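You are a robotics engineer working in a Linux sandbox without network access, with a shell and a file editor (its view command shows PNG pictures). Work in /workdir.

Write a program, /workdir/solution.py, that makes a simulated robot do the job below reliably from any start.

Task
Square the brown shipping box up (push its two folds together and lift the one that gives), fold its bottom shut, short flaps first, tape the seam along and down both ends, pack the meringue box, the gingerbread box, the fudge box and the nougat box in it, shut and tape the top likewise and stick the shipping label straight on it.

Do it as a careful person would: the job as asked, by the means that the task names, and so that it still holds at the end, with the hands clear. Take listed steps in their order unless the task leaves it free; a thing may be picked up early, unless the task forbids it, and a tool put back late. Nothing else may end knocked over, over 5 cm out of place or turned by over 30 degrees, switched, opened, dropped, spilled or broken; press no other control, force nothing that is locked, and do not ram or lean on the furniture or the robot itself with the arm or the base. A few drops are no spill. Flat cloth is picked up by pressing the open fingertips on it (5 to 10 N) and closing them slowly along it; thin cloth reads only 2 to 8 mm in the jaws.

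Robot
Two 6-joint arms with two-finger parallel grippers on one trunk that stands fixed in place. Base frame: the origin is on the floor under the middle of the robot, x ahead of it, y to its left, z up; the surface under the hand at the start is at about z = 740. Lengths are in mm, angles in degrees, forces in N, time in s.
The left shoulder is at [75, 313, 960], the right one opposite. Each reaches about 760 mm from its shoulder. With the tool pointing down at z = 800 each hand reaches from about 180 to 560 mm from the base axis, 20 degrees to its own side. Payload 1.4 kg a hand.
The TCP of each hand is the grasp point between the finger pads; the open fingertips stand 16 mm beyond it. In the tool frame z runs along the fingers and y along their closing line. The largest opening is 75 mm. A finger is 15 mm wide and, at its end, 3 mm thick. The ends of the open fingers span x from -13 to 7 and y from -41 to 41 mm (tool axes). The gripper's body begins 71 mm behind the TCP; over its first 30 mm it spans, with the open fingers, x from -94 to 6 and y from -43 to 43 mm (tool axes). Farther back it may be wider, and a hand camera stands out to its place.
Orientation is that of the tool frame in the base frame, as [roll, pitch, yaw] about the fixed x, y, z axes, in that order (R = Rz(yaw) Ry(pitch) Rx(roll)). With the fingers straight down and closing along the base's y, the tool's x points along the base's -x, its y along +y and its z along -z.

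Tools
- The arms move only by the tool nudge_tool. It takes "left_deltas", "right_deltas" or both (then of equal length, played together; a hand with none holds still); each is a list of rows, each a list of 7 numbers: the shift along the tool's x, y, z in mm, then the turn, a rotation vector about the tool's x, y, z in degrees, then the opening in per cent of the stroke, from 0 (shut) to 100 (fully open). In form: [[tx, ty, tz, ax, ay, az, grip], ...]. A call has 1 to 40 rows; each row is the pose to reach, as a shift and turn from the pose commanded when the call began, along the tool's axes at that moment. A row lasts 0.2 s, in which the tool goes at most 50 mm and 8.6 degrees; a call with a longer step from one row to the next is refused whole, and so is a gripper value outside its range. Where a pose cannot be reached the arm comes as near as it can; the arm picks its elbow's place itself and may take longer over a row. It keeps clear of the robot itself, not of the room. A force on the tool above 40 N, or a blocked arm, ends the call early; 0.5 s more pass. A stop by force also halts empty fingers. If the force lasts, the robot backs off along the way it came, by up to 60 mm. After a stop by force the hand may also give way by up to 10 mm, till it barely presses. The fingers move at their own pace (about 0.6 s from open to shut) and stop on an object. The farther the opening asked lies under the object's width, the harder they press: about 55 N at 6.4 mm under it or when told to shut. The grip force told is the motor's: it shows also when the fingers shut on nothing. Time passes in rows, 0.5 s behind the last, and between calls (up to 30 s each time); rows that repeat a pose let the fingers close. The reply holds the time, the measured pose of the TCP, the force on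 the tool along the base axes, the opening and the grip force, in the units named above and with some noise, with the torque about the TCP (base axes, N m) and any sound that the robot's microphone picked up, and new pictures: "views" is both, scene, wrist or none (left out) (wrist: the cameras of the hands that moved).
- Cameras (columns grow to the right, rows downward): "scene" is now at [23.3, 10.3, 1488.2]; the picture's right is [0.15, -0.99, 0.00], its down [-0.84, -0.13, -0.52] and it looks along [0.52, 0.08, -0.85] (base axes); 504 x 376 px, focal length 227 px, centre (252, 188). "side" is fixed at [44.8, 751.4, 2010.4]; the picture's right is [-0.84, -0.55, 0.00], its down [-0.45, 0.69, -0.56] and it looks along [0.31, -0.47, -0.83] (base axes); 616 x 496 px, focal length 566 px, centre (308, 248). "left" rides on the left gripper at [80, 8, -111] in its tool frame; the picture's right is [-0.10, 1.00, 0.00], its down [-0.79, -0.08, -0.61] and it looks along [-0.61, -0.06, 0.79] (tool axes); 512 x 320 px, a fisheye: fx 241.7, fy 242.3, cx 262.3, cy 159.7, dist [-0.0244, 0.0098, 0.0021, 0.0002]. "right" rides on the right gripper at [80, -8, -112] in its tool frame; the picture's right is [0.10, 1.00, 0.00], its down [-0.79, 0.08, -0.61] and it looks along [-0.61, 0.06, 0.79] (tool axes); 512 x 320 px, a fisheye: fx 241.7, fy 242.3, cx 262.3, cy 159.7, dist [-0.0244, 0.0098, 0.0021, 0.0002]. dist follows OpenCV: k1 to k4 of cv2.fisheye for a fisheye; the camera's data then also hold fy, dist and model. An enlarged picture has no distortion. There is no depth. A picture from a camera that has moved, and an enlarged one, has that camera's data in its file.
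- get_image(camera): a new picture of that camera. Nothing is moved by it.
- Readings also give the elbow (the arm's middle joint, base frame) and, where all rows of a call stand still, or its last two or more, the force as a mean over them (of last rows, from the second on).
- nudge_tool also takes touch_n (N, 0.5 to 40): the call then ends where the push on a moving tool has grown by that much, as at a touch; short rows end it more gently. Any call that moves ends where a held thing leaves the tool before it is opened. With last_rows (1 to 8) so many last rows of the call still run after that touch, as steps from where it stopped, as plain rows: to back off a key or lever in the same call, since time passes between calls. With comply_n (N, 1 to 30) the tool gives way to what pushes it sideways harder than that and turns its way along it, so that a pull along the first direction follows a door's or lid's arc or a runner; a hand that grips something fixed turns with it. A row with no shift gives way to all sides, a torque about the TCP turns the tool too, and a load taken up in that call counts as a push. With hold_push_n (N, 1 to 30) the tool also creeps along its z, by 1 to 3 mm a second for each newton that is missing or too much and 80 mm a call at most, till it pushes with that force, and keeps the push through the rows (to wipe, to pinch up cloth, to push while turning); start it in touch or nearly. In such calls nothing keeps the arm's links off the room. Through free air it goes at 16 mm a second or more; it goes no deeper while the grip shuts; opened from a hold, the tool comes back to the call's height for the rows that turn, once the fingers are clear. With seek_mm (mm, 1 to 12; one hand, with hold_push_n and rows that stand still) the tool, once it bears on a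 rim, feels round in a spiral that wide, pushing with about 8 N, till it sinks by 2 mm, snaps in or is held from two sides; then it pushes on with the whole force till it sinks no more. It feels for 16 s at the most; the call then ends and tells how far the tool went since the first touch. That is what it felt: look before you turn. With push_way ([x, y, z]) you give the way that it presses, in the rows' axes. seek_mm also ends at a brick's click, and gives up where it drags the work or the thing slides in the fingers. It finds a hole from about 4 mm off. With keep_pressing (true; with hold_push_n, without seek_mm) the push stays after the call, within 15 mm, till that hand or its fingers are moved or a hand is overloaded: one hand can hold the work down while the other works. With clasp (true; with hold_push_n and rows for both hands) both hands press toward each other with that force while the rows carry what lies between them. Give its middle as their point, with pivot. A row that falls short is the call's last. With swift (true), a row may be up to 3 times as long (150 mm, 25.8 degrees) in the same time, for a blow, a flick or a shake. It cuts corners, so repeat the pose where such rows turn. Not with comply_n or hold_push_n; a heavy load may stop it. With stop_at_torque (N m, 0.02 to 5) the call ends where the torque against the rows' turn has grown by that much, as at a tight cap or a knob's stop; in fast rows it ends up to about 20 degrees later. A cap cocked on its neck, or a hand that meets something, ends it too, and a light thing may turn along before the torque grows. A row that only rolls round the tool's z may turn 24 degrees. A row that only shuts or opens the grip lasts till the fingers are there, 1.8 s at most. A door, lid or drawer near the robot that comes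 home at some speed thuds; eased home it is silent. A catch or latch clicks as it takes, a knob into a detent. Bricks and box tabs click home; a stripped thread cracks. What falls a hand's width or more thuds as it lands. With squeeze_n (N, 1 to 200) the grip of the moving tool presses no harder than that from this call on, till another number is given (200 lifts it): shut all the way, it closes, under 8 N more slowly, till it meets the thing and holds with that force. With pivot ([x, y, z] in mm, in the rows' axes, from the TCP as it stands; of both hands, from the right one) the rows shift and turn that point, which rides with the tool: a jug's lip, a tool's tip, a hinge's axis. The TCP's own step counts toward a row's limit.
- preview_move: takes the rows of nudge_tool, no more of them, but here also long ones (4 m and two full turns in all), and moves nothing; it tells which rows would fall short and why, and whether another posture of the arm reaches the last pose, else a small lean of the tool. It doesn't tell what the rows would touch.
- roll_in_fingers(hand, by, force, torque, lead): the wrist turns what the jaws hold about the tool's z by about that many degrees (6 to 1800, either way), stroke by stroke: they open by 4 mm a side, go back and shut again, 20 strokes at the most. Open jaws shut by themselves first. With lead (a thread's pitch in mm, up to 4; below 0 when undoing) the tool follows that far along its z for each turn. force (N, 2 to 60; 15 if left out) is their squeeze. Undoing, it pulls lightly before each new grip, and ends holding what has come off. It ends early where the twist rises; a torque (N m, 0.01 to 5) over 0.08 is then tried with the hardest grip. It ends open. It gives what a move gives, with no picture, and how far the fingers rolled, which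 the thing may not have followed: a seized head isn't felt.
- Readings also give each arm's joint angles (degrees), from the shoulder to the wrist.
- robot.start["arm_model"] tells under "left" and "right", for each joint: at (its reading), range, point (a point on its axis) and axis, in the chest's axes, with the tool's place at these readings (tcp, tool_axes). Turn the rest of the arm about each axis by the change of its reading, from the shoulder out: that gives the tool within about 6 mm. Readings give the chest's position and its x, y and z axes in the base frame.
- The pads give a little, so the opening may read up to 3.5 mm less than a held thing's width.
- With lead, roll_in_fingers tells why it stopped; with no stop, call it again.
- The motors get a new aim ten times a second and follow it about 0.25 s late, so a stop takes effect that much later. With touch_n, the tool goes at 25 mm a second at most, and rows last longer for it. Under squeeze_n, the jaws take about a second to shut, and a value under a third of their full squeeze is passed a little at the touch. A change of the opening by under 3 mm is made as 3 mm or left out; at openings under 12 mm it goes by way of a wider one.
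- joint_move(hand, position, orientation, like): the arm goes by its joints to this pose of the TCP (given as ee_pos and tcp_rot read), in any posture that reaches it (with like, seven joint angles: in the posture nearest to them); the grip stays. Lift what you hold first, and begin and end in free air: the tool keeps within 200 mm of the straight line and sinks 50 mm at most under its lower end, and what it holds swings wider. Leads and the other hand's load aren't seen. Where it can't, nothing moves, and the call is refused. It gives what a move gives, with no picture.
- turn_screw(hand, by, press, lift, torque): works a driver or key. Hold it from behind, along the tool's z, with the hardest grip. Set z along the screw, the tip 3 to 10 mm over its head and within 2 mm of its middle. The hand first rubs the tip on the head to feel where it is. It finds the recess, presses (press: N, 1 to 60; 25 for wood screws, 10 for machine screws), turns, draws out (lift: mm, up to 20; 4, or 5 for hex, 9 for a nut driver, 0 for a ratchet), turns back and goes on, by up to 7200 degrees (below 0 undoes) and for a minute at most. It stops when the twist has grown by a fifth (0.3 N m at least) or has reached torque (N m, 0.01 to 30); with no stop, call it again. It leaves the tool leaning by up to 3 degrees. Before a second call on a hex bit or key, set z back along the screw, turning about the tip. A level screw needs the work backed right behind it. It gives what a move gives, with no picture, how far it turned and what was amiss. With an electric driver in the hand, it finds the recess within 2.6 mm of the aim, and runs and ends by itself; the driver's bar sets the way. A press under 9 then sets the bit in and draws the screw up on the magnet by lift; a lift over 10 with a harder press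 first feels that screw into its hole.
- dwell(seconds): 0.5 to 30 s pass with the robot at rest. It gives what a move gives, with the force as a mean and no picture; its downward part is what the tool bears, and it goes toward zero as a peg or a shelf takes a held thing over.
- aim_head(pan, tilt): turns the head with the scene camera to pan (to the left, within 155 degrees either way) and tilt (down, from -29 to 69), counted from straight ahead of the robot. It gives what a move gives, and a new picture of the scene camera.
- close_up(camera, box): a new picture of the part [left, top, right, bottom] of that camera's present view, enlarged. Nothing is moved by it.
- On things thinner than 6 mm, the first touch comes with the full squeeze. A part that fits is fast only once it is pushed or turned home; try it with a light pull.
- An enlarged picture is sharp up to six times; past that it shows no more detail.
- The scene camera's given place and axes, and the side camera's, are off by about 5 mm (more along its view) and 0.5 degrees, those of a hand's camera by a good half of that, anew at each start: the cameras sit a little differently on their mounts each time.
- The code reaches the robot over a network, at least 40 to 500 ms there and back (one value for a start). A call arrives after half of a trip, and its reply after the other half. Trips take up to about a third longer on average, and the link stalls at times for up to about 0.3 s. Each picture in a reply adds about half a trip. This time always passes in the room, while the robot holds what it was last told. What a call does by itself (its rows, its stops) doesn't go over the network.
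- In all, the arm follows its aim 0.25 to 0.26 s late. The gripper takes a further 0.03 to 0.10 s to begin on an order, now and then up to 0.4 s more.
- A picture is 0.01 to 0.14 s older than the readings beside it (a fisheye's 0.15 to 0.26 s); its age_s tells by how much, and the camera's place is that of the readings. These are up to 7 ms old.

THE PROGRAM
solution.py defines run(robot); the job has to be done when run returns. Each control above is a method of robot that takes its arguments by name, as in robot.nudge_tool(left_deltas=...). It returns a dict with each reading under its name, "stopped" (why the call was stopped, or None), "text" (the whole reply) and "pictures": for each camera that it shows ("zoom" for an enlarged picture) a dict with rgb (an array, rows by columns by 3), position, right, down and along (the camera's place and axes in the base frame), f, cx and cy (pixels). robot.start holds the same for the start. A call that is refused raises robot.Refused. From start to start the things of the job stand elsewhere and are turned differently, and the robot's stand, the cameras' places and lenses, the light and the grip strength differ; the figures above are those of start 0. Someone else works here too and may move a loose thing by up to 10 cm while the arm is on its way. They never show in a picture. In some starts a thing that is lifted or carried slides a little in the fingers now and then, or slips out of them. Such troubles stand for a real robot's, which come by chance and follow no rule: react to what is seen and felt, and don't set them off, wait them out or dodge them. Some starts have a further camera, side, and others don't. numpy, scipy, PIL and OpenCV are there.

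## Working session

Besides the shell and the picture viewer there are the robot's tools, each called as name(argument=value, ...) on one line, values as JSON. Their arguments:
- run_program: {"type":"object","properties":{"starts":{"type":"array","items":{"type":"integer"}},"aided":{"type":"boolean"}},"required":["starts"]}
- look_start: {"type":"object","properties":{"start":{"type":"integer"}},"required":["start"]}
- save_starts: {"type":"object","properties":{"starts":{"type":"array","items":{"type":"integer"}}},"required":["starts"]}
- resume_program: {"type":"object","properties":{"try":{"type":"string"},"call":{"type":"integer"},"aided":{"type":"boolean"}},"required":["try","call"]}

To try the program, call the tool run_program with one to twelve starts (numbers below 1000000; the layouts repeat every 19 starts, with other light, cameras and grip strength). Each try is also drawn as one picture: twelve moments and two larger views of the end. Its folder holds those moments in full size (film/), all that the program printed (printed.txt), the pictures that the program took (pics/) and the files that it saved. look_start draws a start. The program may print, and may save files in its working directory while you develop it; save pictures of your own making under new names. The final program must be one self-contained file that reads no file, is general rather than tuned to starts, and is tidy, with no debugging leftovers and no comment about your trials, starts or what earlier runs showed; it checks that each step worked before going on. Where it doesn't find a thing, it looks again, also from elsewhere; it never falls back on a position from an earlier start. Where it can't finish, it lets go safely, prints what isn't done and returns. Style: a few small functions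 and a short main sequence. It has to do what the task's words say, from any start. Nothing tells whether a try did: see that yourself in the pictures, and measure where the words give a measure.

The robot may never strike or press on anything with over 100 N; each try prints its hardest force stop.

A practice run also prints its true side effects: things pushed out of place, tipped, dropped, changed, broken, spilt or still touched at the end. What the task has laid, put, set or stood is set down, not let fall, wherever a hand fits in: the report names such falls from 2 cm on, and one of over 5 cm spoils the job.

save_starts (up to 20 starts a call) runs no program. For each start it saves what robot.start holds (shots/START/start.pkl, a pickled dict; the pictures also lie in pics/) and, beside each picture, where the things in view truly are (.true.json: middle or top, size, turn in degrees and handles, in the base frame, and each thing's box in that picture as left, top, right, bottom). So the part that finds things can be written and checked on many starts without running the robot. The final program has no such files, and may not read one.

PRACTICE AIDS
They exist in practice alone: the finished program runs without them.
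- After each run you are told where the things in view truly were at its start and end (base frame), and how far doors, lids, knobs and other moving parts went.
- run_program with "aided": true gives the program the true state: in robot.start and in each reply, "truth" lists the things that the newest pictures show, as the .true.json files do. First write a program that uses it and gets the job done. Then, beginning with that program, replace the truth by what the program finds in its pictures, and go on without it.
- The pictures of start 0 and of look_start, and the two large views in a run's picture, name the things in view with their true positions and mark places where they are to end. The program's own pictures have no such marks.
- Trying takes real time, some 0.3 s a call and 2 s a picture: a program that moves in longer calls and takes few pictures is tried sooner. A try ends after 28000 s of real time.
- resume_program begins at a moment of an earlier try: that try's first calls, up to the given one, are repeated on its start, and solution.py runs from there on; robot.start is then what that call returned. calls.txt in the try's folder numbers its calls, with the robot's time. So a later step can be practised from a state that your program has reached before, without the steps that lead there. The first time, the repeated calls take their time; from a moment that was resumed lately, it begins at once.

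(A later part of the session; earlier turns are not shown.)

```bash
cd /workdir; cat src/d_a_things.py src/d_b_box.py
```

```text
# ---------------------------------------------------------------- finding things

# A shape has edges, blocks that fill it, patches of colour, and the height of its frame when it lies about.
Shape = namedtuple("Shape", "lines solids patches level")
# Tints as they differ from the table's.
RED, GREEN, YELLOW, BLUE = (0.55, 0.05, -0.55), (-0.26, -0.1, -0.6), (0.17, -0.42, -0.35), (-0.26, 0.32, -0.55)
WHITE, DARK = (-0.13, 0.18, 0.35), (-0.14, 0.19, -0.95)

GRID = np.stack(np.meshgrid(np.arange(130, 850, 2.0), np.arange(-800, 800, 2.0), TABLE), -1)[:, :, 0]

BOX, GUN, LABEL = "shipping box", "tape gun", "shipping label"
SWEETS = {"meringue box": ((100, 50, 42), RED), "gingerbread box": ((105, 48, 34), GREEN),
          "fudge box": ((75, 45, 30), YELLOW), "nougat box": ((80, 40, 28), BLUE)}
# The gun's frame lies in the middle of its handle: x toward the roller, z up as it lies on the table.
ROLL, ROLLER = np.array([121.0, 24, 0]), np.array([229.0, -34, 0])


def oblong(x, y, z=0):
    return outline(np.array([(x, y, z), (-x, y, z), (-x, -y, z), (x, -y, z)], float))


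def ring(middle, radius, count=24):
    return outline(np.array([middle + radius * level(360 * i / count) for i in range(count)]))


def sweet_shape(size, colour):
    """A coloured box with a white label; its frame lies under its middle."""
    x, y, z = np.multiply(size, (0.5, 0.5, 1))
    solid = [block(np.eye(4), (-x, -y, 0), (x, y, z))]
    return Shape(block_edges(solid), solid, [(colour, oblong(x - 2, y - 2, z)), (WHITE, oblong(x - 12, y - 11, z))], 0)


def gun_shape():
    handle = [block(np.eye(4), (-64, -11, -16), (64, 11, 16))]
    drums = [block(frame(middle) @ turn(Z, angle), (-0.9 * radius, -0.37 * radius, -24), (0.9 * radius, 0.37 * radius, 24))
             for middle, radius in ((ROLL, 54), (ROLLER, 12)) for angle in (0, 45, 90, 135)]
    plate, top = [block(np.eye(4), (150, -36, -29), (225, 0, 20))], ROLL + 24 * Z
    lines = block_edges(handle) + ring(top, 54) + ring(top, 38) + ring(ROLL - 24 * Z, 54) + ring(ROLLER + 25 * Z, 12, 8)
    patches = [(RED, oblong(55, 4, 16)), (RED, ring(top, 28)), (YELLOW, ring(top, 46))]
    return Shape(lines, handle + drums + plate, patches, 29)


def label_shape():
    """The label on its feeder; its frame has x toward its top, away from the end that overhangs."""
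    rim = [(np.array([-20, y, 0]), np.array([70, y, 0])) for y in (-48, 48)] + [(np.array([66, -40, 0]), np.array([66, 40, 0]))]
    return Shape(oblong(57, 38), [block(np.eye(4), (-34, -59, -75), (86, 59, -0.5))],
                 [(WHITE, oblong(51, 33)), (DARK, rim)], 75)


SHAPES = {LABEL: label_shape(), GUN: gun_shape(), **{name: sweet_shape(*sweet) for name, sweet in SWEETS.items()}}


def table_tint(picture):
    return np.nanmedian(tints(picture, GRID[100:-100:5, 60:260:5]), (0, 1))


def spot(picture, shape):
    """The three level poses at which a shape's patches best match a picture's colours, with how well (0 to 1)."""
    usual, layers = table_tint(picture), []
    for colour, lines in shape.patches:
        points = dotted(lines, 4)[0]
        off = (tints(picture, GRID + (shape.level + points[0, 2]) * Z) - usual - colour) / (0.15, 0.15, 0.45)
        layers.append((np.pad(np.nan_to_num(np.exp(-(off ** 2).sum(2) / 2)), 110).astype(np.float32), points))
    rows, columns = GRID.shape[:2]
    scores = np.ones((48, rows, columns), np.float32)
    for i, score in enumerate(scores):
        for likeness, points in layers:
            cells = np.rint(at(turn(Z, 7.5 * i), points[::2]) / 2).astype(int) + 110
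            score *= sum(likeness[v:v + rows, u:u + columns] for u, v, _ in cells) / len(cells)
    found = []
    for _ in range(3):
        i, v, u = np.unravel_index(scores.argmax(), scores.shape)
        found.append((frame(GRID[v, u] + shape.level * Z) @ turn(Z, 7.5 * i), scores[i, v, u] ** (1 / len(layers))))
        scores[:, max(v - 20, 0):v + 20, max(u - 20, 0):u + 20] = 0
    return found


def middle(T, shape):
    """The middle of a shape and a radius that takes it in."""
    ends = at(T, np.reshape(shape.lines, (-1, 3)))
    low, high = ends.min(0), ends.max(0)
    return (low + high) / 2, np.linalg.norm(high - low) / 2


def find(rig, name):
    """Look for a thing round its last place, then all over the table, then from the parked hands."""
    shape = SHAPES[name]
    views = [((450, y, TABLE), 290, side) for y, side in ((380, None), (-400, None), (0, None), (440, "left"), (-440, "right"))]
    if name in rig.places:
        point, radius = middle(rig.places[name], shape)
        views.insert(0, (point, radius + 90, None))
    for point, radius, side in views:
        picture = rig.look(point, radius, side)
        edges, others = Edges(picture), rig.around(name) + ([] if side else rig.blocks())
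        for guess, match in spot(picture, shape):
            T, fit = locate(edges, shape.lines, guess, (8, 8, 0, 0, 0, 8), shape.solids, others)
            if fit > 0.6 and match * fit > 0.27 and clearance(carried(T, np.array([(0, 0, 5, 5)])), rig.around(name)) > 0:
                log("found", name, T[:3, 3], round(heading(T[:3, 0]), 1), round(match, 2), round(fit, 2))
                return rig.remember(name, T, shape)
    raise Miss(f"the {name} is nowhere to be seen")


def confirm(rig, name, side=None):
    """With the hands on their way, check from the head or from a hand that a thing is still there; returns how it shows."""
    place, shape = rig.places[name], rig.shapes[name]
    point, radius = middle(place, shape)
    rig.rest()
    edges, others = Edges(rig.look(point, radius + 30, side)), [] if side else rig.blocks()
    (N, near), (T, far) = (locate(edges, shape.lines, place, (mm, mm, 0, 0, 0, mm / 2), shape.solids, others) for mm in (5, 40))
    log("confirm", name, (inv(place) @ N)[:2, 3], round(near, 2), (inv(place) @ T)[:2, 3], round(far, 2))
    check(near > max(0.22 if name == BOX else 0.42, 0.8 * far), f"the {name} isn't where it was")
    return N

# ---------------------------------------------------------------- the box

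# The box's frame: x along the seam, y across it, z out of the end that is worked on.
LONG, SHORT, DEEP, FLAP, CARD = 110.0, 80.0, 50.5, 80.5, 4.0
LID = DEEP + CARD / 2                                 # how far a shut end lies from the middle


def walls(skew=90):
    """The frames of front, right, back and left wall (y inward), with their half widths."""
    lean = SHORT * np.array([cos(skew), sin(skew), 0])
    return [(frame(-lean), LONG), (shift(LONG) @ turn(Z, skew), SHORT),
            (frame(lean) @ turn(Z, 180), LONG), (shift(-LONG) @ turn(Z, 180 + skew), SHORT)]


def flap_frame(wall, fold, end=1, skew=90):
    """The frame at a flap's crease: z toward its free edge, y out of its inner face."""
    W, _ = walls(skew)[wall]
    return W @ turn(Y, 90 - 90 * end) @ shift(0, -CARD / 2, DEEP - CARD * (wall % 2)) @ turn(X, -fold)


def flap_block(wall, fold, end=1, skew=90):
    half = walls()[wall][1] - CARD
    return block(flap_frame(wall, fold, end, skew), (-half, -CARD / 2, 0), (half, CARD / 2, FLAP))


def box_blocks(near=(0,) * 4, far=(0,) * 4, skew=90):
    """The box's panels, with the flaps of its two ends folded by these angles."""
    panels = [block(W, (-half, -CARD, -DEEP + CARD * (i % 2)), (half, 0, DEEP - CARD * (i % 2)))
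              for i, (W, half) in enumerate(walls(skew))]
    return panels + [flap_block(i, folds[i], end, skew) for end, folds in ((1, near), (-1, far)) for i in range(4)]


# A bench frame lies on the table under the lying box: x away from the robot, y toward the left fold.
# A seat is a level frame at the standing box's middle: y along the seam, x away from the robot.
FOLD, SLOT, BRIM = LONG + SHORT, LONG - SHORT, DEEP + FLAP
STANDING, FOLDING, TAPING = aim((0, 0, 0), Z, -Y), (405, 15), (442, 67)
# How the four flaps of an end may stand.
OPEN, TUCKED, HALF, CREASED, SHUT = (0,) * 4, (0, 81, 0, 81), (0, 86, 48, 86), (44, 88, 52, 88), (90,) * 4


def box_shape(T, level, upper=OPEN, lower=OPEN, skew=90):
    solids = placed(T, box_blocks(upper, lower, skew))
    return Shape(block_edges(solids), solids, None, level)


def lying(skew):
    return box_shape(aim((0, SHORT * (1 - cos(skew)), CARD + SHORT * sin(skew)), -X, -Y), 0, skew=skew)


def standing(upper, lower, skew=90):
    return box_shape(STANDING, LID if lower == SHUT else BRIM, upper, lower, skew)


def silhouette(picture, blocks):
    """Where blocks show in a picture, at a quarter of its size."""
    mask = np.zeros(np.array(picture["rgb"].shape[:2]) // 4, np.float32)
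    for T, half in blocks:
        corners = np.clip(project(picture, at(T, CORNERS * half)), -5000, 5000) - 1.5
        cv2.fillConvexPoly(mask, cv2.convexHull(corners.astype(np.int32)), 1, shift=2)
    return mask


def floor(picture):
    """A block that covers what shows in front of the table's edge."""
    like = (np.abs(tints(picture, GRID[100:-100:5, :110]) - table_tint(picture)) < (0.06, 0.06, 0.25)).all(2).mean(0)
    return block(np.eye(4), (100, -900, TABLE - 1), (GRID[0, np.argmax(like > 0.3), 0] + 6, 900, TABLE))


def card_map(rig, picture):
    """At a quarter of a picture's size: 1 where it shows card, -1 where it doesn't, 0 where that can't be told."""
    seen = 1 - silhouette(picture, rig.blocks() + [floor(rig.camera)])
    light = np.log(cv2.resize(picture["rgb"], seen.shape[::-1], interpolation=cv2.INTER_AREA) + np.float32(1))
    table = table_tint(rig.camera)
    warmth, shade = light[..., 0] - light[..., 2] - table[0] + table[1], np.maximum(table[2] - light.mean(2) - 0.35, 0)
    return np.float32(np.clip((warmth + 0.22 * shade - 0.08) / 0.025, -1, 1) * (warmth < 0.3) * seen)


def cover_card(picture, card, shape, T):
    """Slide a shape over the table to where it covers most card and least else; returns that amount and its pose."""
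    for reach in (45, 10):
        mask, middle = silhouette(picture, placed(T, shape.solids)), T[:3, 3]
        _, cover, _, step = cv2.minMaxLoc(cv2.matchTemplate(np.pad(card, reach), mask, cv2.TM_CCORR))
        pixels = (project(picture, middle + np.array([X, Y])) - project(picture, middle)).T
        T = shift(*np.linalg.solve(pixels, 4 * (np.array(step) - reach))) @ T
    return cover, T


def search(rig, shapes):
    """Look for the box near its last place, then all over the table.

    Returns the key of the shape that it has, its pose and the edges of the picture that shows it.
    """
    place = rig.places.get(BOX, shift(400, 0, TABLE))
    for radius, turns in ((215, 2), (420, 6), (215, 1)):
        picture = rig.look((*place[:2, 3], TABLE + 70), radius)
        edges, card, found = Edges(picture), card_map(rig, picture), []
        for key, shape in shapes.items():
            guesses = (shift(z=TABLE + shape.level - place[2, 3]) @ place @ turn(Z, 8 * i) for i in range(-turns, turns + 1))
            T = max((cover_card(picture, card, shape, T) for T in guesses), key=lambda cover: cover[0])[1]
            T, fit = locate(edges, shape.lines, T, (12, 12, 0, 0, 0, 10), shape.solids, rig.blocks())
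            covered = card * silhouette(picture, placed(T, shape.solids))
            found.append((covered.sum(), covered.sum() / (np.abs(covered).sum() + 1), fit, key, T))
        most = max(1, *(cover for cover, *_ in found))
        _, pure, fit, key, T = max(found, key=lambda f: f[0] / most + f[2])
        log("search", key, T[:3, 3], round(heading(T[:3, 0]), 1), round(fit, 2), round(pure, 2), " ".join("%s:%.2f" % (f[3], f[0] / most + f[2]) for f in sorted(found, key=lambda f: -f[0] / most - f[2])[:3]))
        if radius < 300 and fit > 0.28 and pure > 0.5 and np.linalg.norm((T - place)[:2, 3]) < 70:
            return key, T, edges
        place = T
    raise Miss("the box can't be made out")


def find_lying(rig, skews):
    """The bench frame of the lying box, and which of these angles its walls make."""
    skew, bench, _ = search(rig, {skew: lying(skew) for skew in skews})
    return rig.remember(BOX, bench, lying(skew)), skew


def flap_angle(rig, edges, seat, wall, upper, lower):
    """How far one of the upper flaps is folded."""
    def seen(angle):
        solids = placed(seat @ STANDING, box_blocks(upper[:wall] + (angle,) + upper[wall + 1:], lower))
        lines, blocks = block_edges(solids[4 + wall:5 + wall]), solids + rig.blocks()
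        return shown(edges, lines[4:], blocks) * (0.3 + shown(edges, lines[0:3:2], blocks))

    return max(range(-12, 94, 3), key=seen)


def find_box(rig, lower, *uppers):
    """The seat of the standing box whose upper flaps stand about as in one of these ways, and their true angles."""
    upper, guess, edges = search(rig, {upper: standing(upper, lower) for upper in uppers})
    loose = {OPEN: range(4), TUCKED: range(4), HALF: (0, 2), CREASED: (0, 2)}.get(upper, ())
    upper = tuple(flap_angle(rig, edges, guess, wall, upper, lower) if wall in loose else upper[wall] for wall in range(4))
    shapes = [standing(upper, lower, skew) for skew in (90, 86, 94, 98)]
    seat, fit, shape = max(((*locate(edges, shape.lines, guess, (6, 6, 0, 0, 0, 5), shape.solids, rig.blocks()), shape)
                            for shape in shapes), key=lambda found: found[1])
    log("flaps", upper, seat[:3, 3], round(heading(seat[:3, 0]), 1), round(fit, 2))
    return rig.remember(BOX, seat, shape, [box_room(upper)]), upper


def box_room(upper=OPEN):
    top = DEEP + CARD + FLAP * cos(min(upper))
    return block(np.eye(4), (-SHORT - CARD, -LONG - CARD, -BRIM), (SHORT + CARD, LONG + CARD, top))


def station(rig, x, yaw, height):
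    """The seat at this distance, turn and height that leaves the box room to turn among the other things."""
    def crowded(y):
        return max(25 - clearance(np.array([(422, y, TABLE + 20, 150)]), rig.around(BOX)), 0)

    return shift(x, easiest((-5, 5, -15, 15, -25, 25, -35, 35, -45), crowded), TABLE + height) @ turn(Z, yaw)
```

```bash
cd /workdir; cat src/e_square.py src/f_clasp.py
```

```text
# ---------------------------------------------------------------- squaring up

SKEWS = (3, 90, 20, 50, 84, 96, 72, 61, 40, 30, 11)
LEDGE = 60.0     # where along the near edge the lower long flap is pinned


def pin(bench, out, z, roll, lean):
    """The left hand's shut tips, nearly upright, with their flush side so far from the upper short flap's near edge."""
    return bench @ hand((CARD - BRIM - 5.5 - out, LEDGE, z), 0, 76 - 0.3 * (155 - roll), roll, -lean)


def fork(bench, skew, along, pitch, lean):
    """The right hand with the right fold between its open fingers."""
    fold = np.array([along, -SLOT - 2 * SHORT * cos(skew), 2 * SHORT * sin(skew) + 2 * CARD])
    behind = np.interp(skew, (3, 90, 120, 150), (2, 3, 11, 24))
    return bench @ hand(fold - (0, behind, 14), pitch=pitch, lean=lean) @ shift(y=7.5 / sin(lean))


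def pin_trouble(rig, bench, way):
    return rig.trouble("left", [pin(bench, 14, 5, *way), pin(bench, -20, 12, *way)], rig.around(BOX), 0)


def fork_trouble(rig, bench, stages, way=(-15, 80, 20)):
    forks = [fork(bench @ shift(y=y), skew, *way) for y, skew in stages]
    return rig.trouble("right", forks, rig.around(BOX), 15 / sin(way[2]))


def forking(rig, bench, stages, alongs):
    """Where along the fold and how steeply the right hand best forks it; the fingers are set for that."""
    ways = [(along, pitch, lean) for lean in (24, 16) for pitch in (85, 78, 70, 92, 62, 54) for along in alongs]
    way = easiest(ways, lambda way: fork_trouble(rig, bench, stages, way))
    rig.grip({"left": 0, "right": 15 / sin(way[2])})
    return way


def slide_flat(rig, bench, spot):
    """Press on the flat box with both hands, and slide it to a spot."""
    def pressers(T, z=0, way=None):
        along, pitch = way or pressing
        return {side: T @ hand((along, 90 * sign, 12.5 + z), 0, pitch, lean=-12 * sign) for side, sign in WAYS.items()}

    pressing = easiest([(along, pitch) for along in (0, 35, -35, 70, 105) for pitch in (75, 84, 66)], lambda way: max(
        rig.trouble(side, [T], rig.around(BOX), 0) for P in (bench, spot) for z in (0, 80) for side, T in pressers(P, z, way).items()))
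    rig.grip(dict.fromkeys(HANDS, 0))
    rig.travel(pressers(bench, 80))
    rig.move(pressers(bench, 15))
    confirm(rig, BOX)
    heights = rig.touch(pressers(bench))
    starts, ends = ({side: shift(z=heights[side]) @ T for side, T in pressers(P).items()} for P in (bench, spot))
    rig.move(starts, 30, dict.fromkeys(HANDS, -7 * Z))
    for side in HANDS:
        rig.arms[side].trim = 2.8 * unit((ends[side] - starts[side])[:3, 3])
    rig.reach(ends, dict.fromkeys(HANDS, -7 * Z), within=5)
    dev(rig, "slid!")
    rig.ease({side: [rig.pose(side), shift(z=80) @ rig.pose(side)] for side in HANDS})
    rig.remember(BOX, spot, lying(3))
    rig.park()


def make_room(rig, bench):
    """Get the flat box to where both hands can get at it, unless it lies so; returns its bench frame."""
    def gap(spot, *but):
        return clearance(carried(spot, rim), [(T, half + 200 * Z) for T, half in rig.around(BOX, *but)])

    def crowding(spot, *but):
        gaps = [min(gap(between(bench, spot, t), *but), 12) for t in (0, 0.3, 0.6, 1)]
        return gaps[0] - min(gaps)

    def trouble(spot):
        forks = min(fork_trouble(rig, spot, [(-14, 2), (-142, 138)], (along, 78, 24)) for along in (-30, 25))
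        stop = min(rig.trouble("left", [spot @ hand((along, FOLD + 24, 0), 0, 78)], rig.around(BOX), 0) for along in (-15, -38))
        pins = min(pin_trouble(rig, spot, (roll, 0)) for roll in (155, 145))
        log("terms", *map(round, (pins, forks, stop, crowding(spot, *SWEETS), crowding(spot)))) if spot is shown_spot else None
        too_far = max(carried(spot, rim)[:, 0].max() - max(carried(bench, rim)[:, 0].max(), 590), 0)
        return 1.5 * pins + forks + stop + too_far + 1.5 * crowding(spot, *SWEETS) + 0.3 * crowding(spot)

    shown_spot = None
    rim = np.pad(dotted(oblong(BRIM, FOLD), 20)[0], ((0, 0), (0, 1)))
    spots = [shift(x, bench[1, 3] + y, TABLE) @ turn(Z, yaw) for x in range(425, 490, 15)
             for y in range(-60, 61, 12) for yaw in (-16, -8, 0, 8)]
    spot = easiest(sorted(spots, key=lambda spot: np.dot(apart(spot, shift(455, bench[1, 3] / 2, TABLE)), (1, 3))), trouble)
    shown_spot = spot
    for bearable in (5, 10, 16):
        log("room", spot[:2, 3], heading(spot[:3, 0]), round(trouble(bench)), round(trouble(spot)))
        if trouble(bench) < trouble(spot) + bearable and abs(heading(bench[:3, 0])) < 22:
            break
        slide_flat(rig, bench, spot)
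        bench, _ = find_lying(rig, (3,))
        for name in SWEETS:
            if gap(bench, *set(SHAPES) - {name}) < 5:
                find(rig, name)
    return bench


def pin_ledge(rig, bench, way, top):
    """From the top of the flat box, bring the left tips round onto the lower flap where it juts out."""
    def note(tag):
        log(tag, at(inv(bench), rig.pose("left")[:3, 3]) - (CARD - BRIM - 5.5, LEDGE, top))

    rig.ease({"left": [pin(bench, -18, top + 9, *way), pin(bench, 12, top + 9, *way), pin(bench, 12, top - 7, *way)]}, 40)
    rig.settle("left")
    note("outside")
    for out in (3, -8):
        rig.move({"left": pin(bench, out, top - 7, *way)}, 25)
        rig.settle("left")
        note("at")
    rig.touch({"left": pin(bench, -12, top - 8, *way)})
    note("landed")
    rig.bear({"left": rig.pose("left")}, {"left": 2 * bench[:3, 0] - 19 * Z})
    note("bearing")


def prise(rig, bench):
    """Take the folds off their dead centre: hold the lower layer down, push the right fold in and lift it."""
    pinning = easiest([(roll, lean) for roll in (155, 150, 145, 140) for lean in (0, 8)], lambda way: pin_trouble(rig, bench, way))
    way, inward = forking(rig, bench, [(-10, 2), (0, 42)], (-30, 0, 25)), bench[:3, :3] @ (-1.5, 6, 0)
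    landing = {"left": pin(bench, -20, 12.5, *pinning), "right": fork(bench @ shift(y=-10), 2, *way)}
    rig.travel({side: shift(z=100) @ T for side, T in landing.items()})
    rig.move({side: shift(z=22) @ T for side, T in landing.items()})
    confirm(rig, BOX)
    rig.settle(*HANDS)
    heights = rig.touch(landing)
    pin_ledge(rig, bench, pinning, 12.5 + heights["left"])
    level = shift(z=heights["right"]) @ bench
    dev(rig, "apart", "right")
    for down in (-0.5, 3):
        level = rig.bear({"right": fork(level, 2, *way)}, {"right": inward - down * Z})["right"] @ level
        dev(rig, "wedged", "right")
        check((inv(bench) @ level)[1, 3] < 17, "the box slides from under the left hand")
    for skew, speed in ((7, 15), (15, 30), (25, 50), (34, 50), (42, 50)):
        rig.move({"right": fork(level, skew, *way)}, speed, {"right": inward})
        dev(rig, "up%d" % skew, "right")
    rig.rest(6)
    dev(rig, "held!")
    rig.move({"right": [fork(level, skew, *way) for skew in (32, 19)]}, 60, {"right": inward / 4})
    off = fork(level @ shift(y=-8), 16, *way)
    rig.ease({"left": [rig.goal("left"), shift(z=100) @ rig.goal("left") @ shift(z=-20)], "right": [off, shift(z=100) @ off]}, 80)
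    rig.park()


def erect(rig, bench, first):
    """Push the folds together, lift the right one and take it past square, since the card springs back."""
    def slide(skew):
        return np.interp(skew, (max(first, 55), 100), (0, 2 * SHORT * (cos(first) - cos(85))))

    def stop(skew, way=None):
        along, pitch = way or stopping
        tip = (along, FOLD + 2 - slide(skew), np.interp(skew, (55, 70), (0, 22)))
        return levels["left"] @ hand(tip, pitch=pitch, lean=-np.interp(skew, (55, 85, 115), (0, 33, 53)))

    def lifter(skew):
        return fork(levels["right"] @ shift(y=-slide(skew)), skew, *way)

    left, levels = bench[:3, 1], dict.fromkeys(HANDS, bench)
    ways = [(along, pitch) for pitch in (85, 78, 70, 92, 62, 54) for along in (-15, 10, -38, 35)]
    stopping = easiest(ways, lambda way: rig.trouble(
        "left", [frame(12 * left) @ stop(first, way), stop(55, way), stop(115, way)], rig.around(BOX), 0))
    way = forking(rig, bench, [(-9, first), (-slide(90), 90), (-slide(138), 138)], (-15, 10, -38, 35))
    beside = {"left": frame(12 * left) @ stop(first), "right": frame(-9 * left) @ lifter(first)}
    rig.travel({side: shift(z=100) @ T for side, T in beside.items()})
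    rig.move({side: shift(z=22) @ T for side, T in beside.items()})
    confirm(rig, BOX)
    rig.settle(*HANDS)
    rig.move({"right": shift(z=-3) @ beside["right"]}, 40)
    if first < 55:
        levels["left"] = shift(z=rig.touch({"left": beside["left"]})["left"]) @ bench
        rig.move({"left": stop(first)}, 30)
    slips = rig.bear({"left": stop(first), "right": shift(z=-3) @ lifter(first)},
                     {"left": -4 * left - 5 * Z * (first < 55), "right": 4 * left})
    levels = {side: frame(left * (slips[side][:3, 3] @ left)) @ levels[side] for side in HANDS}
    dev(rig, "squeeze")
    for skew in (skew for skew in (12, 25, 40, 55, 70, 85, 100, 115) if skew > first + 4):
        ahead, down = np.interp(skew, (100, 115), (4, 3)), np.interp(skew, (12, 70, 100, 115), (0, 2, 4, 6))
        rig.move({"left": stop(skew), "right": lifter(skew)}, 60,
                 {"left": -ahead * left - 5 * Z * (skew <= 55), "right": ahead * left - down * Z})
        dev(rig, "th%d" % skew)
        if skew == 55:
            check(find_lying(rig, (55, 45, 17))[1] > 17, "the folds don't give")
    rig.move({"right": lifter(115)}, push={"right": left - 7 * Z})
    rig.ease({"left": [stop(115) @ shift(z=-10), shift(z=20) @ stop(115) @ shift(z=-60)]}, 100)
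    rig.remember(BOX, bench @ shift(y=-slide(115)), lying(115))
    rig.park("left")
    for skew, down in ((125, 5), (140, 3)):
        rig.move({"right": lifter(skew)}, 60, {"right": 0.5 * left - down * Z})
    rig.rest(22)
    dev(rig, "held!")
    rig.ease({"right": [lifter(125), lifter(110), lifter(95), frame(40 * Z - 40 * left) @ lifter(90)]})
    rig.remember(BOX, rig.places[BOX], lying(90))
    rig.park()


def square_up(rig):
    bench, skew = find_lying(rig, SKEWS)
    if skew < 10:
        prise(rig, make_room(rig, bench))
        bench, skew = find_lying(rig, (17, 3, 7, 12, 23, 30))
        check(skew > 5, "the folds stay flat")
    if skew < 80:
        erect(rig, bench, skew)
        check(find_lying(rig, SKEWS)[1] > 80, "the box doesn't stay square")

# ---------------------------------------------------------------- turning the box

def upend(rig, hold, half, landing, sweep, roll):
    """Clasp the box between shut tips off its middle and lift it, so that it swings round under them.

    hold and landing are frames midway between the tips, which are half apart from them along y;
    sweep is how far the box's corners lie from there, and roll how far it rolls on over the edge that lands first.
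    """
    def tips(T, tilt, gap=0):
        return {side: T @ shift(y=way * (half + CARD + 2 + gap)) @ turn(Y, tilt) @ hand((0, 0, 0), -45 * way, 0)
                for side, way in WAYS.items()}

    def carry(T, tilt, force, speed, height=None):
        T = T if height is None else shift(z=TABLE + height - T[2, 3]) @ T
        rig.move(tips(T, tilt), speed, {side: -way * force * T[:3, 1] for side, way in WAYS.items()})

    first = easiest((45, 55, 35, 65), lambda tilt: max(
        rig.trouble(side, [T], rig.around(BOX), 0) for side, T in tips(hold, tilt, 20).items()))
    rig.grip(dict.fromkeys(HANDS, 0))
    rig.travel({side: shift(z=70) @ T for side, T in tips(hold, first, 35).items()})
    confirm(rig, BOX)
    rig.move(tips(hold, first, 20), 100)
    rig.settle(*HANDS)
    carry(hold, first, 0, 40)
    carry(hold, first, 7, 40)
    dev(rig, "clasp")
    above = landing @ shift(-roll)
    carry(between(hold, above, 0.3), 45, 7, 40, sweep - 25)
    dev(rig, "lift!")
    carry(between(hold, above, 0.6), 45, 7, 25, sweep + 12)
    rig.rest(2)
    carry(above, 72, 6, 40, sweep + 12)
    dev(rig, "turned!")
    carry(between(above, landing, 0.2), 72, 6, 30, sweep - 3)
    carry(landing, 72, 6, 30, sweep - 3 - roll / 3)
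    dev(rig, "lower")
    carry(shift(z=-6) @ landing, 72, 5, 30)
    dev(rig, "down")
    carry(shift(z=-3) @ landing, 72, 0, 60)
    rig.move(tips(landing, 72, 25), 60)
    rig.move({side: shift(z=70) @ T for side, T in tips(landing, 60, 60).items()})


def turn_over(rig):
    """Turn the box end over end, from its open flaps onto its taped bottom."""
    seat, _ = find_box(rig, OPEN, SHUT)
    spot, across = station(rig, TAPING[0] - 25, TAPING[1], LID), turn(Z, -90)
    upend(rig, seat @ across @ shift(-25, 0, -37), SHORT, spot @ across @ shift(25, 0, 39), 167, 75)
    rig.remember(BOX, spot @ shift(y=-25), standing(OPEN, SHUT), [box_room()])
    rig.park()
    find_box(rig, SHUT, OPEN)
```

```bash
cd /workdir; cat src/g_flaps.py src/h_gun.py
```

```text
# ---------------------------------------------------------------- the flaps

# Pinches of a long flap: its wall, how far left of its middle, and how steep.
FAR, NEAR, UPRIGHT, HOIST = (2, 84, 22), (0, 84, 22), (0, 25, 62), (2, 25, 62)


def pinching(seat, pinch, angle=0, out=0, above=0):
    """The left hand on a long flap that is folded by this angle."""
    wall, along, pitch = pinch
    return seat @ STANDING @ flap_frame(wall, angle) @ hand(((wall - 1) * (along + out), 0, 52 + above), 90 * wall, pitch)


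def shut_on_flap(rig):
    rig.grip({"left": 0})
    dev(rig, "pinch %.1f" % rig.opening("left"))
    check(1.2 < rig.opening("left") < 7, "the fingers missed the flap")


def take_flap(rig, seat, pinch, angle):
    rig.grip({"left": 36})
    rig.travel({"left": pinching(seat, pinch, angle, 15, 55)})
    rig.settle("left")
    rig.move({"left": pinching(seat, pinch, angle)}, 50)
    rig.settle("left")
    shut_on_flap(rig)


def bend(rig, seat, pinch, first):
    """Roll a pinched long flap in as far as the arm allows; returns that angle."""
    angle = next((a for a in range(78, 54, -4) if rig.arms["left"].strain(pinching(seat, pinch, a)) < 9), 54)
    rig.move({"left": [pinching(seat, pinch, a) for a in np.linspace(first, angle, 6)]}, 60, {"left": -5 * Z})
    dev(rig, "bent %d" % angle)
    return angle


def leave_flap(rig, seat, pinch, angle):
    rig.ease({"left": pinching(seat, pinch, angle)})
    rig.grip({"left": 26})
    clear = shift(z=12 + 0.6 * angle) @ pinching(seat, pinch, angle / 2, 22 + 30 * (pinch == HOIST), 30)
    rig.move({"left": [pinching(seat, pinch, angle, 20, 24), clear]}, 100)


def drag(rig, seat, spot, pinch, angle):
    """Drag the box to a spot by its pinched flap, and let go."""
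    rig.ease({"left": [shift(z=8) @ pinching(between(seat, spot, t), pinch, angle) for t in np.linspace(0, 1, 5)]}, 50)
    rig.reach({"left": pinching(spot, pinch, angle)}, most=4)
    dev(rig, "moved!")
    leave_flap(rig, spot, pinch, angle)
    rig.remember(BOX, spot, rig.shapes[BOX], [box_room()])
    rig.park()


def stand_up(rig):
    """Tip the squared box up by its upper long flap, and stand it on its other end."""
    def tipped(angle):
        upper_wall = shift(0, SHORT - 2 * SHORT * cos(skew), 2 * SHORT * sin(skew) + CARD)
        return bench @ turn(Y, angle, BRIM * X) @ upper_wall @ shift(z=-SHORT) @ turn(Y, -90)

    def forked(angle, above=0):
        return frame(pinching(tipped(angle), HOIST, 0, 0, above)[:3, 3], pinching(tipped(30), HOIST)[:3, :3])

    def hanging(t):
        seat, angle = between(tipped(30), spot, t), 30 + 60 * t
        seat[2, 3] = TABLE + (SHORT + CARD) * cos(angle) + BRIM * sin(angle) + 18
        return seat

    skew, bench, _ = search(rig, {0: standing(OPEN, OPEN), **{skew: lying(skew) for skew in (90, 84, 96)}})
    if skew:
        rig.remember(BOX, bench, lying(skew))
        spot = station(rig, *FOLDING, BRIM)
        rig.grip({"left": 50})
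        rig.travel({"left": shift(z=50) @ forked(0, 65)})
        confirm(rig, BOX)
        rig.move({"left": forked(0, 55)}, 100)
        rig.settle("left")
        rig.move({"left": [forked(angle) for angle in (0, 10, 20, 30)]}, 60)
        rig.settle("left")
        dev(rig, "tipped")
        shut_on_flap(rig)
        rig.move({"left": [pinching(hanging(t), HOIST) for t in np.linspace(0, 1, 7)]}, 70, {"left": 1.5 * Z})
        dev(rig, "hangs!")
        drag(rig, spot, spot, HOIST, 0)
    find_box(rig, OPEN, OPEN)


def bring_box(rig, place, lower, *uppers):
    """Find the box, and drag it to a station unless it is there; returns its seat and its flaps' angles."""
    for _ in range(3):
        seat, upper = find_box(rig, lower, *uppers)
        spot, angle = station(rig, *place, seat[2, 3] - TABLE), upper[0]
        if angle > 75 or (np.abs((spot - seat)[:2, 3]) < (18, 28)).all() and apart(seat, spot)[1] < 7:
            return seat, upper
        pinch = NEAR if angle > 25 else UPRIGHT
        take_flap(rig, seat, pinch, angle)
        drag(rig, seat, spot, pinch, angle)
    raise Miss("the box can't be brought to its place")


def fold_short(rig, lower):
    """Fold both short flaps together, so that their pushes cancel, and hold them far in till the creases set."""
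    def hands(angle, gap=0):
        return {side: seat @ hand(at(STANDING @ flap_frame(wall, angle), (0, -CARD - gap, 58)), 0, pitch, lean=lean)
                for side, wall, pitch, lean in (("left", 3, 68, -26), ("right", 1, 60, 26))}

    seat, upper = bring_box(rig, FOLDING, lower, OPEN, TUCKED)
    first = max(min(upper[1::2]), 0)
    rig.grip(dict.fromkeys(HANDS, 0))
    rig.travel({side: shift(z=55) @ T for side, T in hands(first, 18).items()})
    confirm(rig, BOX)
    rig.move(hands(first, 18), 100)
    rig.settle(*HANDS)
    rig.move(hands(first), 40)
    angles = [first] + [a for a in (10, 20, 30, 45, 60, 75, 90, 105, 120, 132, 136) if a > first]
    for before, angle in zip(angles, angles[1:]):
        swivels = {side: turn(way * seat[:3, 0], angle - before) for side, way in WAYS.items()}
        rig.move(hands(angle), 40, {side: at(swivels[side], rig.arms[side].firmer(9)) for side in HANDS})
        if angle in (30, 90, 120): dev(rig, "f%d" % angle)
    rig.rest(15)
    dev(rig, "held!")
    rig.ease(hands(96), 40)
    rig.move({side: frame(way * 60 * seat[:3, 1] + 130 * Z) @ rig.goal(side) for side, way in WAYS.items()})
    rig.park()
    check(min(find_box(rig, lower, OPEN, TUCKED)[1][1::2]) > 68, "the short flaps don't stay in")


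def crease_far(rig, seat, angle):
    """Crease the far long flap, while the right hand keeps the short flaps from jamming it."""
    holder = seat @ hand((-22, 0, DEEP - 4), 0, 60)
    rig.travel({"right": shift(z=25) @ holder @ shift(z=-100)})
    confirm(rig, BOX)
    rig.move({"right": shift(z=10) @ holder @ shift(z=-40)})
    rig.settle("right")
    rig.reach({"right": holder})
    take_flap(rig, seat, FAR, angle)
    angle = bend(rig, seat, FAR, angle)
    rig.ease({"right": shift(z=45) @ holder @ shift(z=-60)}, 120)
    rig.move({"left": pinching(seat, FAR, 0.6 * angle)}, 40, {"left": FREE})
    leave_flap(rig, seat, FAR, 0.6 * angle)
    rig.park()


def crease_near(rig, seat, upper):
    """Crease the near long flap, while the right hand keeps the far one flat; then drag the box to where it is taped."""
    def presser(angle, gap=0):
        return seat @ hand(at(STANDING @ flap_frame(2, angle), (-10, -CARD - gap, 60)), 0, 63)

    take_flap(rig, seat, NEAR, upper[0])
    rig.travel({"right": shift(z=45) @ presser(upper[2])})
    rig.settle("right")
    rig.move({"right": presser(upper[2])}, 40)
    rig.move({"right": [presser(angle) for angle in np.linspace(upper[2], 90, 4)]}, 40, {"right": -7 * Z})
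    rig.reach({"right": presser(90)}, {"right": -11 * Z})
    dev(rig, "flat!")
    angle = bend(rig, seat, NEAR, upper[0])
    rig.move({"right": presser(90)}, 40, {"right": -5 * Z})
    rig.ease({"right": [presser(70), presser(52, 5), presser(52, 5) @ shift(z=-80)]})
    dev(rig, "rightoff")
    rig.rest(5)
    drag(rig, seat, station(rig, *TAPING, seat[2, 3] - TABLE), NEAR, 0.6 * angle)


def fold_long(rig, lower):
    seat, upper = bring_box(rig, FOLDING, lower, TUCKED, HALF, CREASED)
    rig.grip({"right": 75})
    if upper[2] < 28:
        crease_far(rig, seat, upper[2])
        seat, upper = bring_box(rig, FOLDING, lower, TUCKED, HALF)
        check(upper[2] > 28, "the far long flap doesn't stay in")
    crease_near(rig, seat, upper)
    check(min(find_box(rig, lower, HALF, CREASED)[1]) > 28, "the near long flap doesn't stay in")

# ---------------------------------------------------------------- the tape gun

GUN_BALLS = [(-48, 0, 0, 22), (-10, 0, 0, 22), (30, 0, 0, 22), (*ROLL, 60), (185, -10, 0, 36), (*ROLLER, 28)]
WIELD = hand((45, 0, -10), 0, 88, 180)                # the right hand's grasp for taping
VISE = turn(X, 180) @ hand((0, 0, -10), 0, 90, 180)   # the left hand's, from the other side
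SWAP = aim((330, 0, 1130), -Y, X)                     # where the grasp is changed


def bear_gun(rig, side, grasp):
    check(17 < rig.opening(side) < 26, "the gun isn't in the fingers")
    rig.arms[side].hold(GUN, grasp, GUN_BALLS, 5.3, (100, 8, 0), ROLLER)


def see_gun(rig, side):
    """Look how far the gun has slipped along the pads, between which it also rocks; returns its pose."""
    arm, shape = rig.arms[side], SHAPES[GUN]
    rig.rest()
    guess = rig.pose(side) @ inv(arm.grasp)
    gun, fit = locate(Edges(rig.look(*middle(guess, shape))), shape.lines, guess, (12, 3, 10, 0, 12, 2), shape.solids,
                      rig.blocks())
    log("see gun", side, (inv(guess) @ gun)[:3, 3], rotvec(inv(guess) @ gun), round(fit, 2))
    check(fit > 0.3, "the gun can't be made out in the hand")
    slip = inv(guess) @ gun
    bear_gun(rig, side, inv(frame(slip[:3, 3] * (1, 0, 1)) @ turn(Y, rotvec(slip)[1])) @ arm.grasp)
    return gun


def hand_over(rig, giver, grasp):
    """Let the other hand take the gun in the air."""
    taker = OTHER[giver]
    rig.travel({giver: SWAP @ rig.arms[giver].grasp})
    rig.settle(giver)
    T = see_gun(rig, giver) @ grasp
    rig.grip({taker: 52})
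    rig.travel({taker: T @ shift(z=-65)})
    rig.settle(taker)
    rig.move({taker: T}, 50)
    rig.settle(taker)
    rig.grip({taker: 0})
    bear_gun(rig, taker, grasp)
    rig.arms[giver].hold()
    rig.take_up()
    rig.grip({giver: 52})
    rig.move({giver: rig.goal(giver) @ shift(z=-65)}, 80)


def lift_gun(rig):
    """Pick the gun up in a grasp in which the right hand reaches its place on the table."""
    gun = find(rig, GUN)
    grasp = rig.lifting = easiest([hand((38, 0, -10), 0, pitch) for pitch in (72, 80, 62, 54)], lambda grasp: rig.trouble(
        "right", [shift(z=z) @ gun @ grasp for z in (0, 110)], rig.around(GUN), 46))
    rig.grip({"right": 46})
    rig.travel({"right": shift(z=110) @ gun @ grasp})
    T = rig.remember(GUN, confirm(rig, GUN, "right"), SHAPES[GUN]) @ grasp
    rig.move({"right": shift(z=45) @ T})
    rig.settle("right")
    rig.move({"right": T}, 50)
    rig.settle("right")
    rig.grip({"right": 0})
    bear_gun(rig, "right", grasp)
    rig.ease({"right": [shift(z=20) @ T, shift(-15, 0, 120) @ T]})


def hold_gun(rig, grasp):
    """Get the gun into the right hand in this grasp, with the left hand for a vise."""
    left, right = (rig.arms[side] for side in HANDS)
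    if GUN not in (left.thing, right.thing):
        lift_gun(rig)
    for _ in range(3):
        if right.thing == GUN:
            rig.travel({"right": SWAP @ right.grasp})
            see_gun(rig, "right")
            far, angle = apart(right.grasp, grasp)
            if far < 14 and angle < 9:
                return rig.park("left")
            hand_over(rig, "right", shift(min(right.grasp[0, 3] - 46, 0)) @ VISE)
        hand_over(rig, "left", grasp)
    raise Miss("the gun doesn't sit right in the hand")


def put_gun(rig):
    """Lay the gun back in its place."""
    home, arm = rig.places[GUN], rig.arms["right"]
    hold_gun(rig, rig.lifting)
    T = home @ arm.grasp
    rig.travel({"right": shift(z=110) @ T})
    rig.move({"right": shift(z=22) @ T}, 100)
    rig.settle("right")
    rig.move({"right": T}, 25)
    arm.hold()
    rig.take_up()
    rig.grip({"right": 46})
    rig.move({"right": shift(z=90) @ T}, 100)
    rig.park()
    far, angle = apart(find(rig, GUN), home)
    rig.remember(GUN, home, SHAPES[GUN])
    check(far < 25 and angle < 15, "the gun doesn't lie in its place")
```

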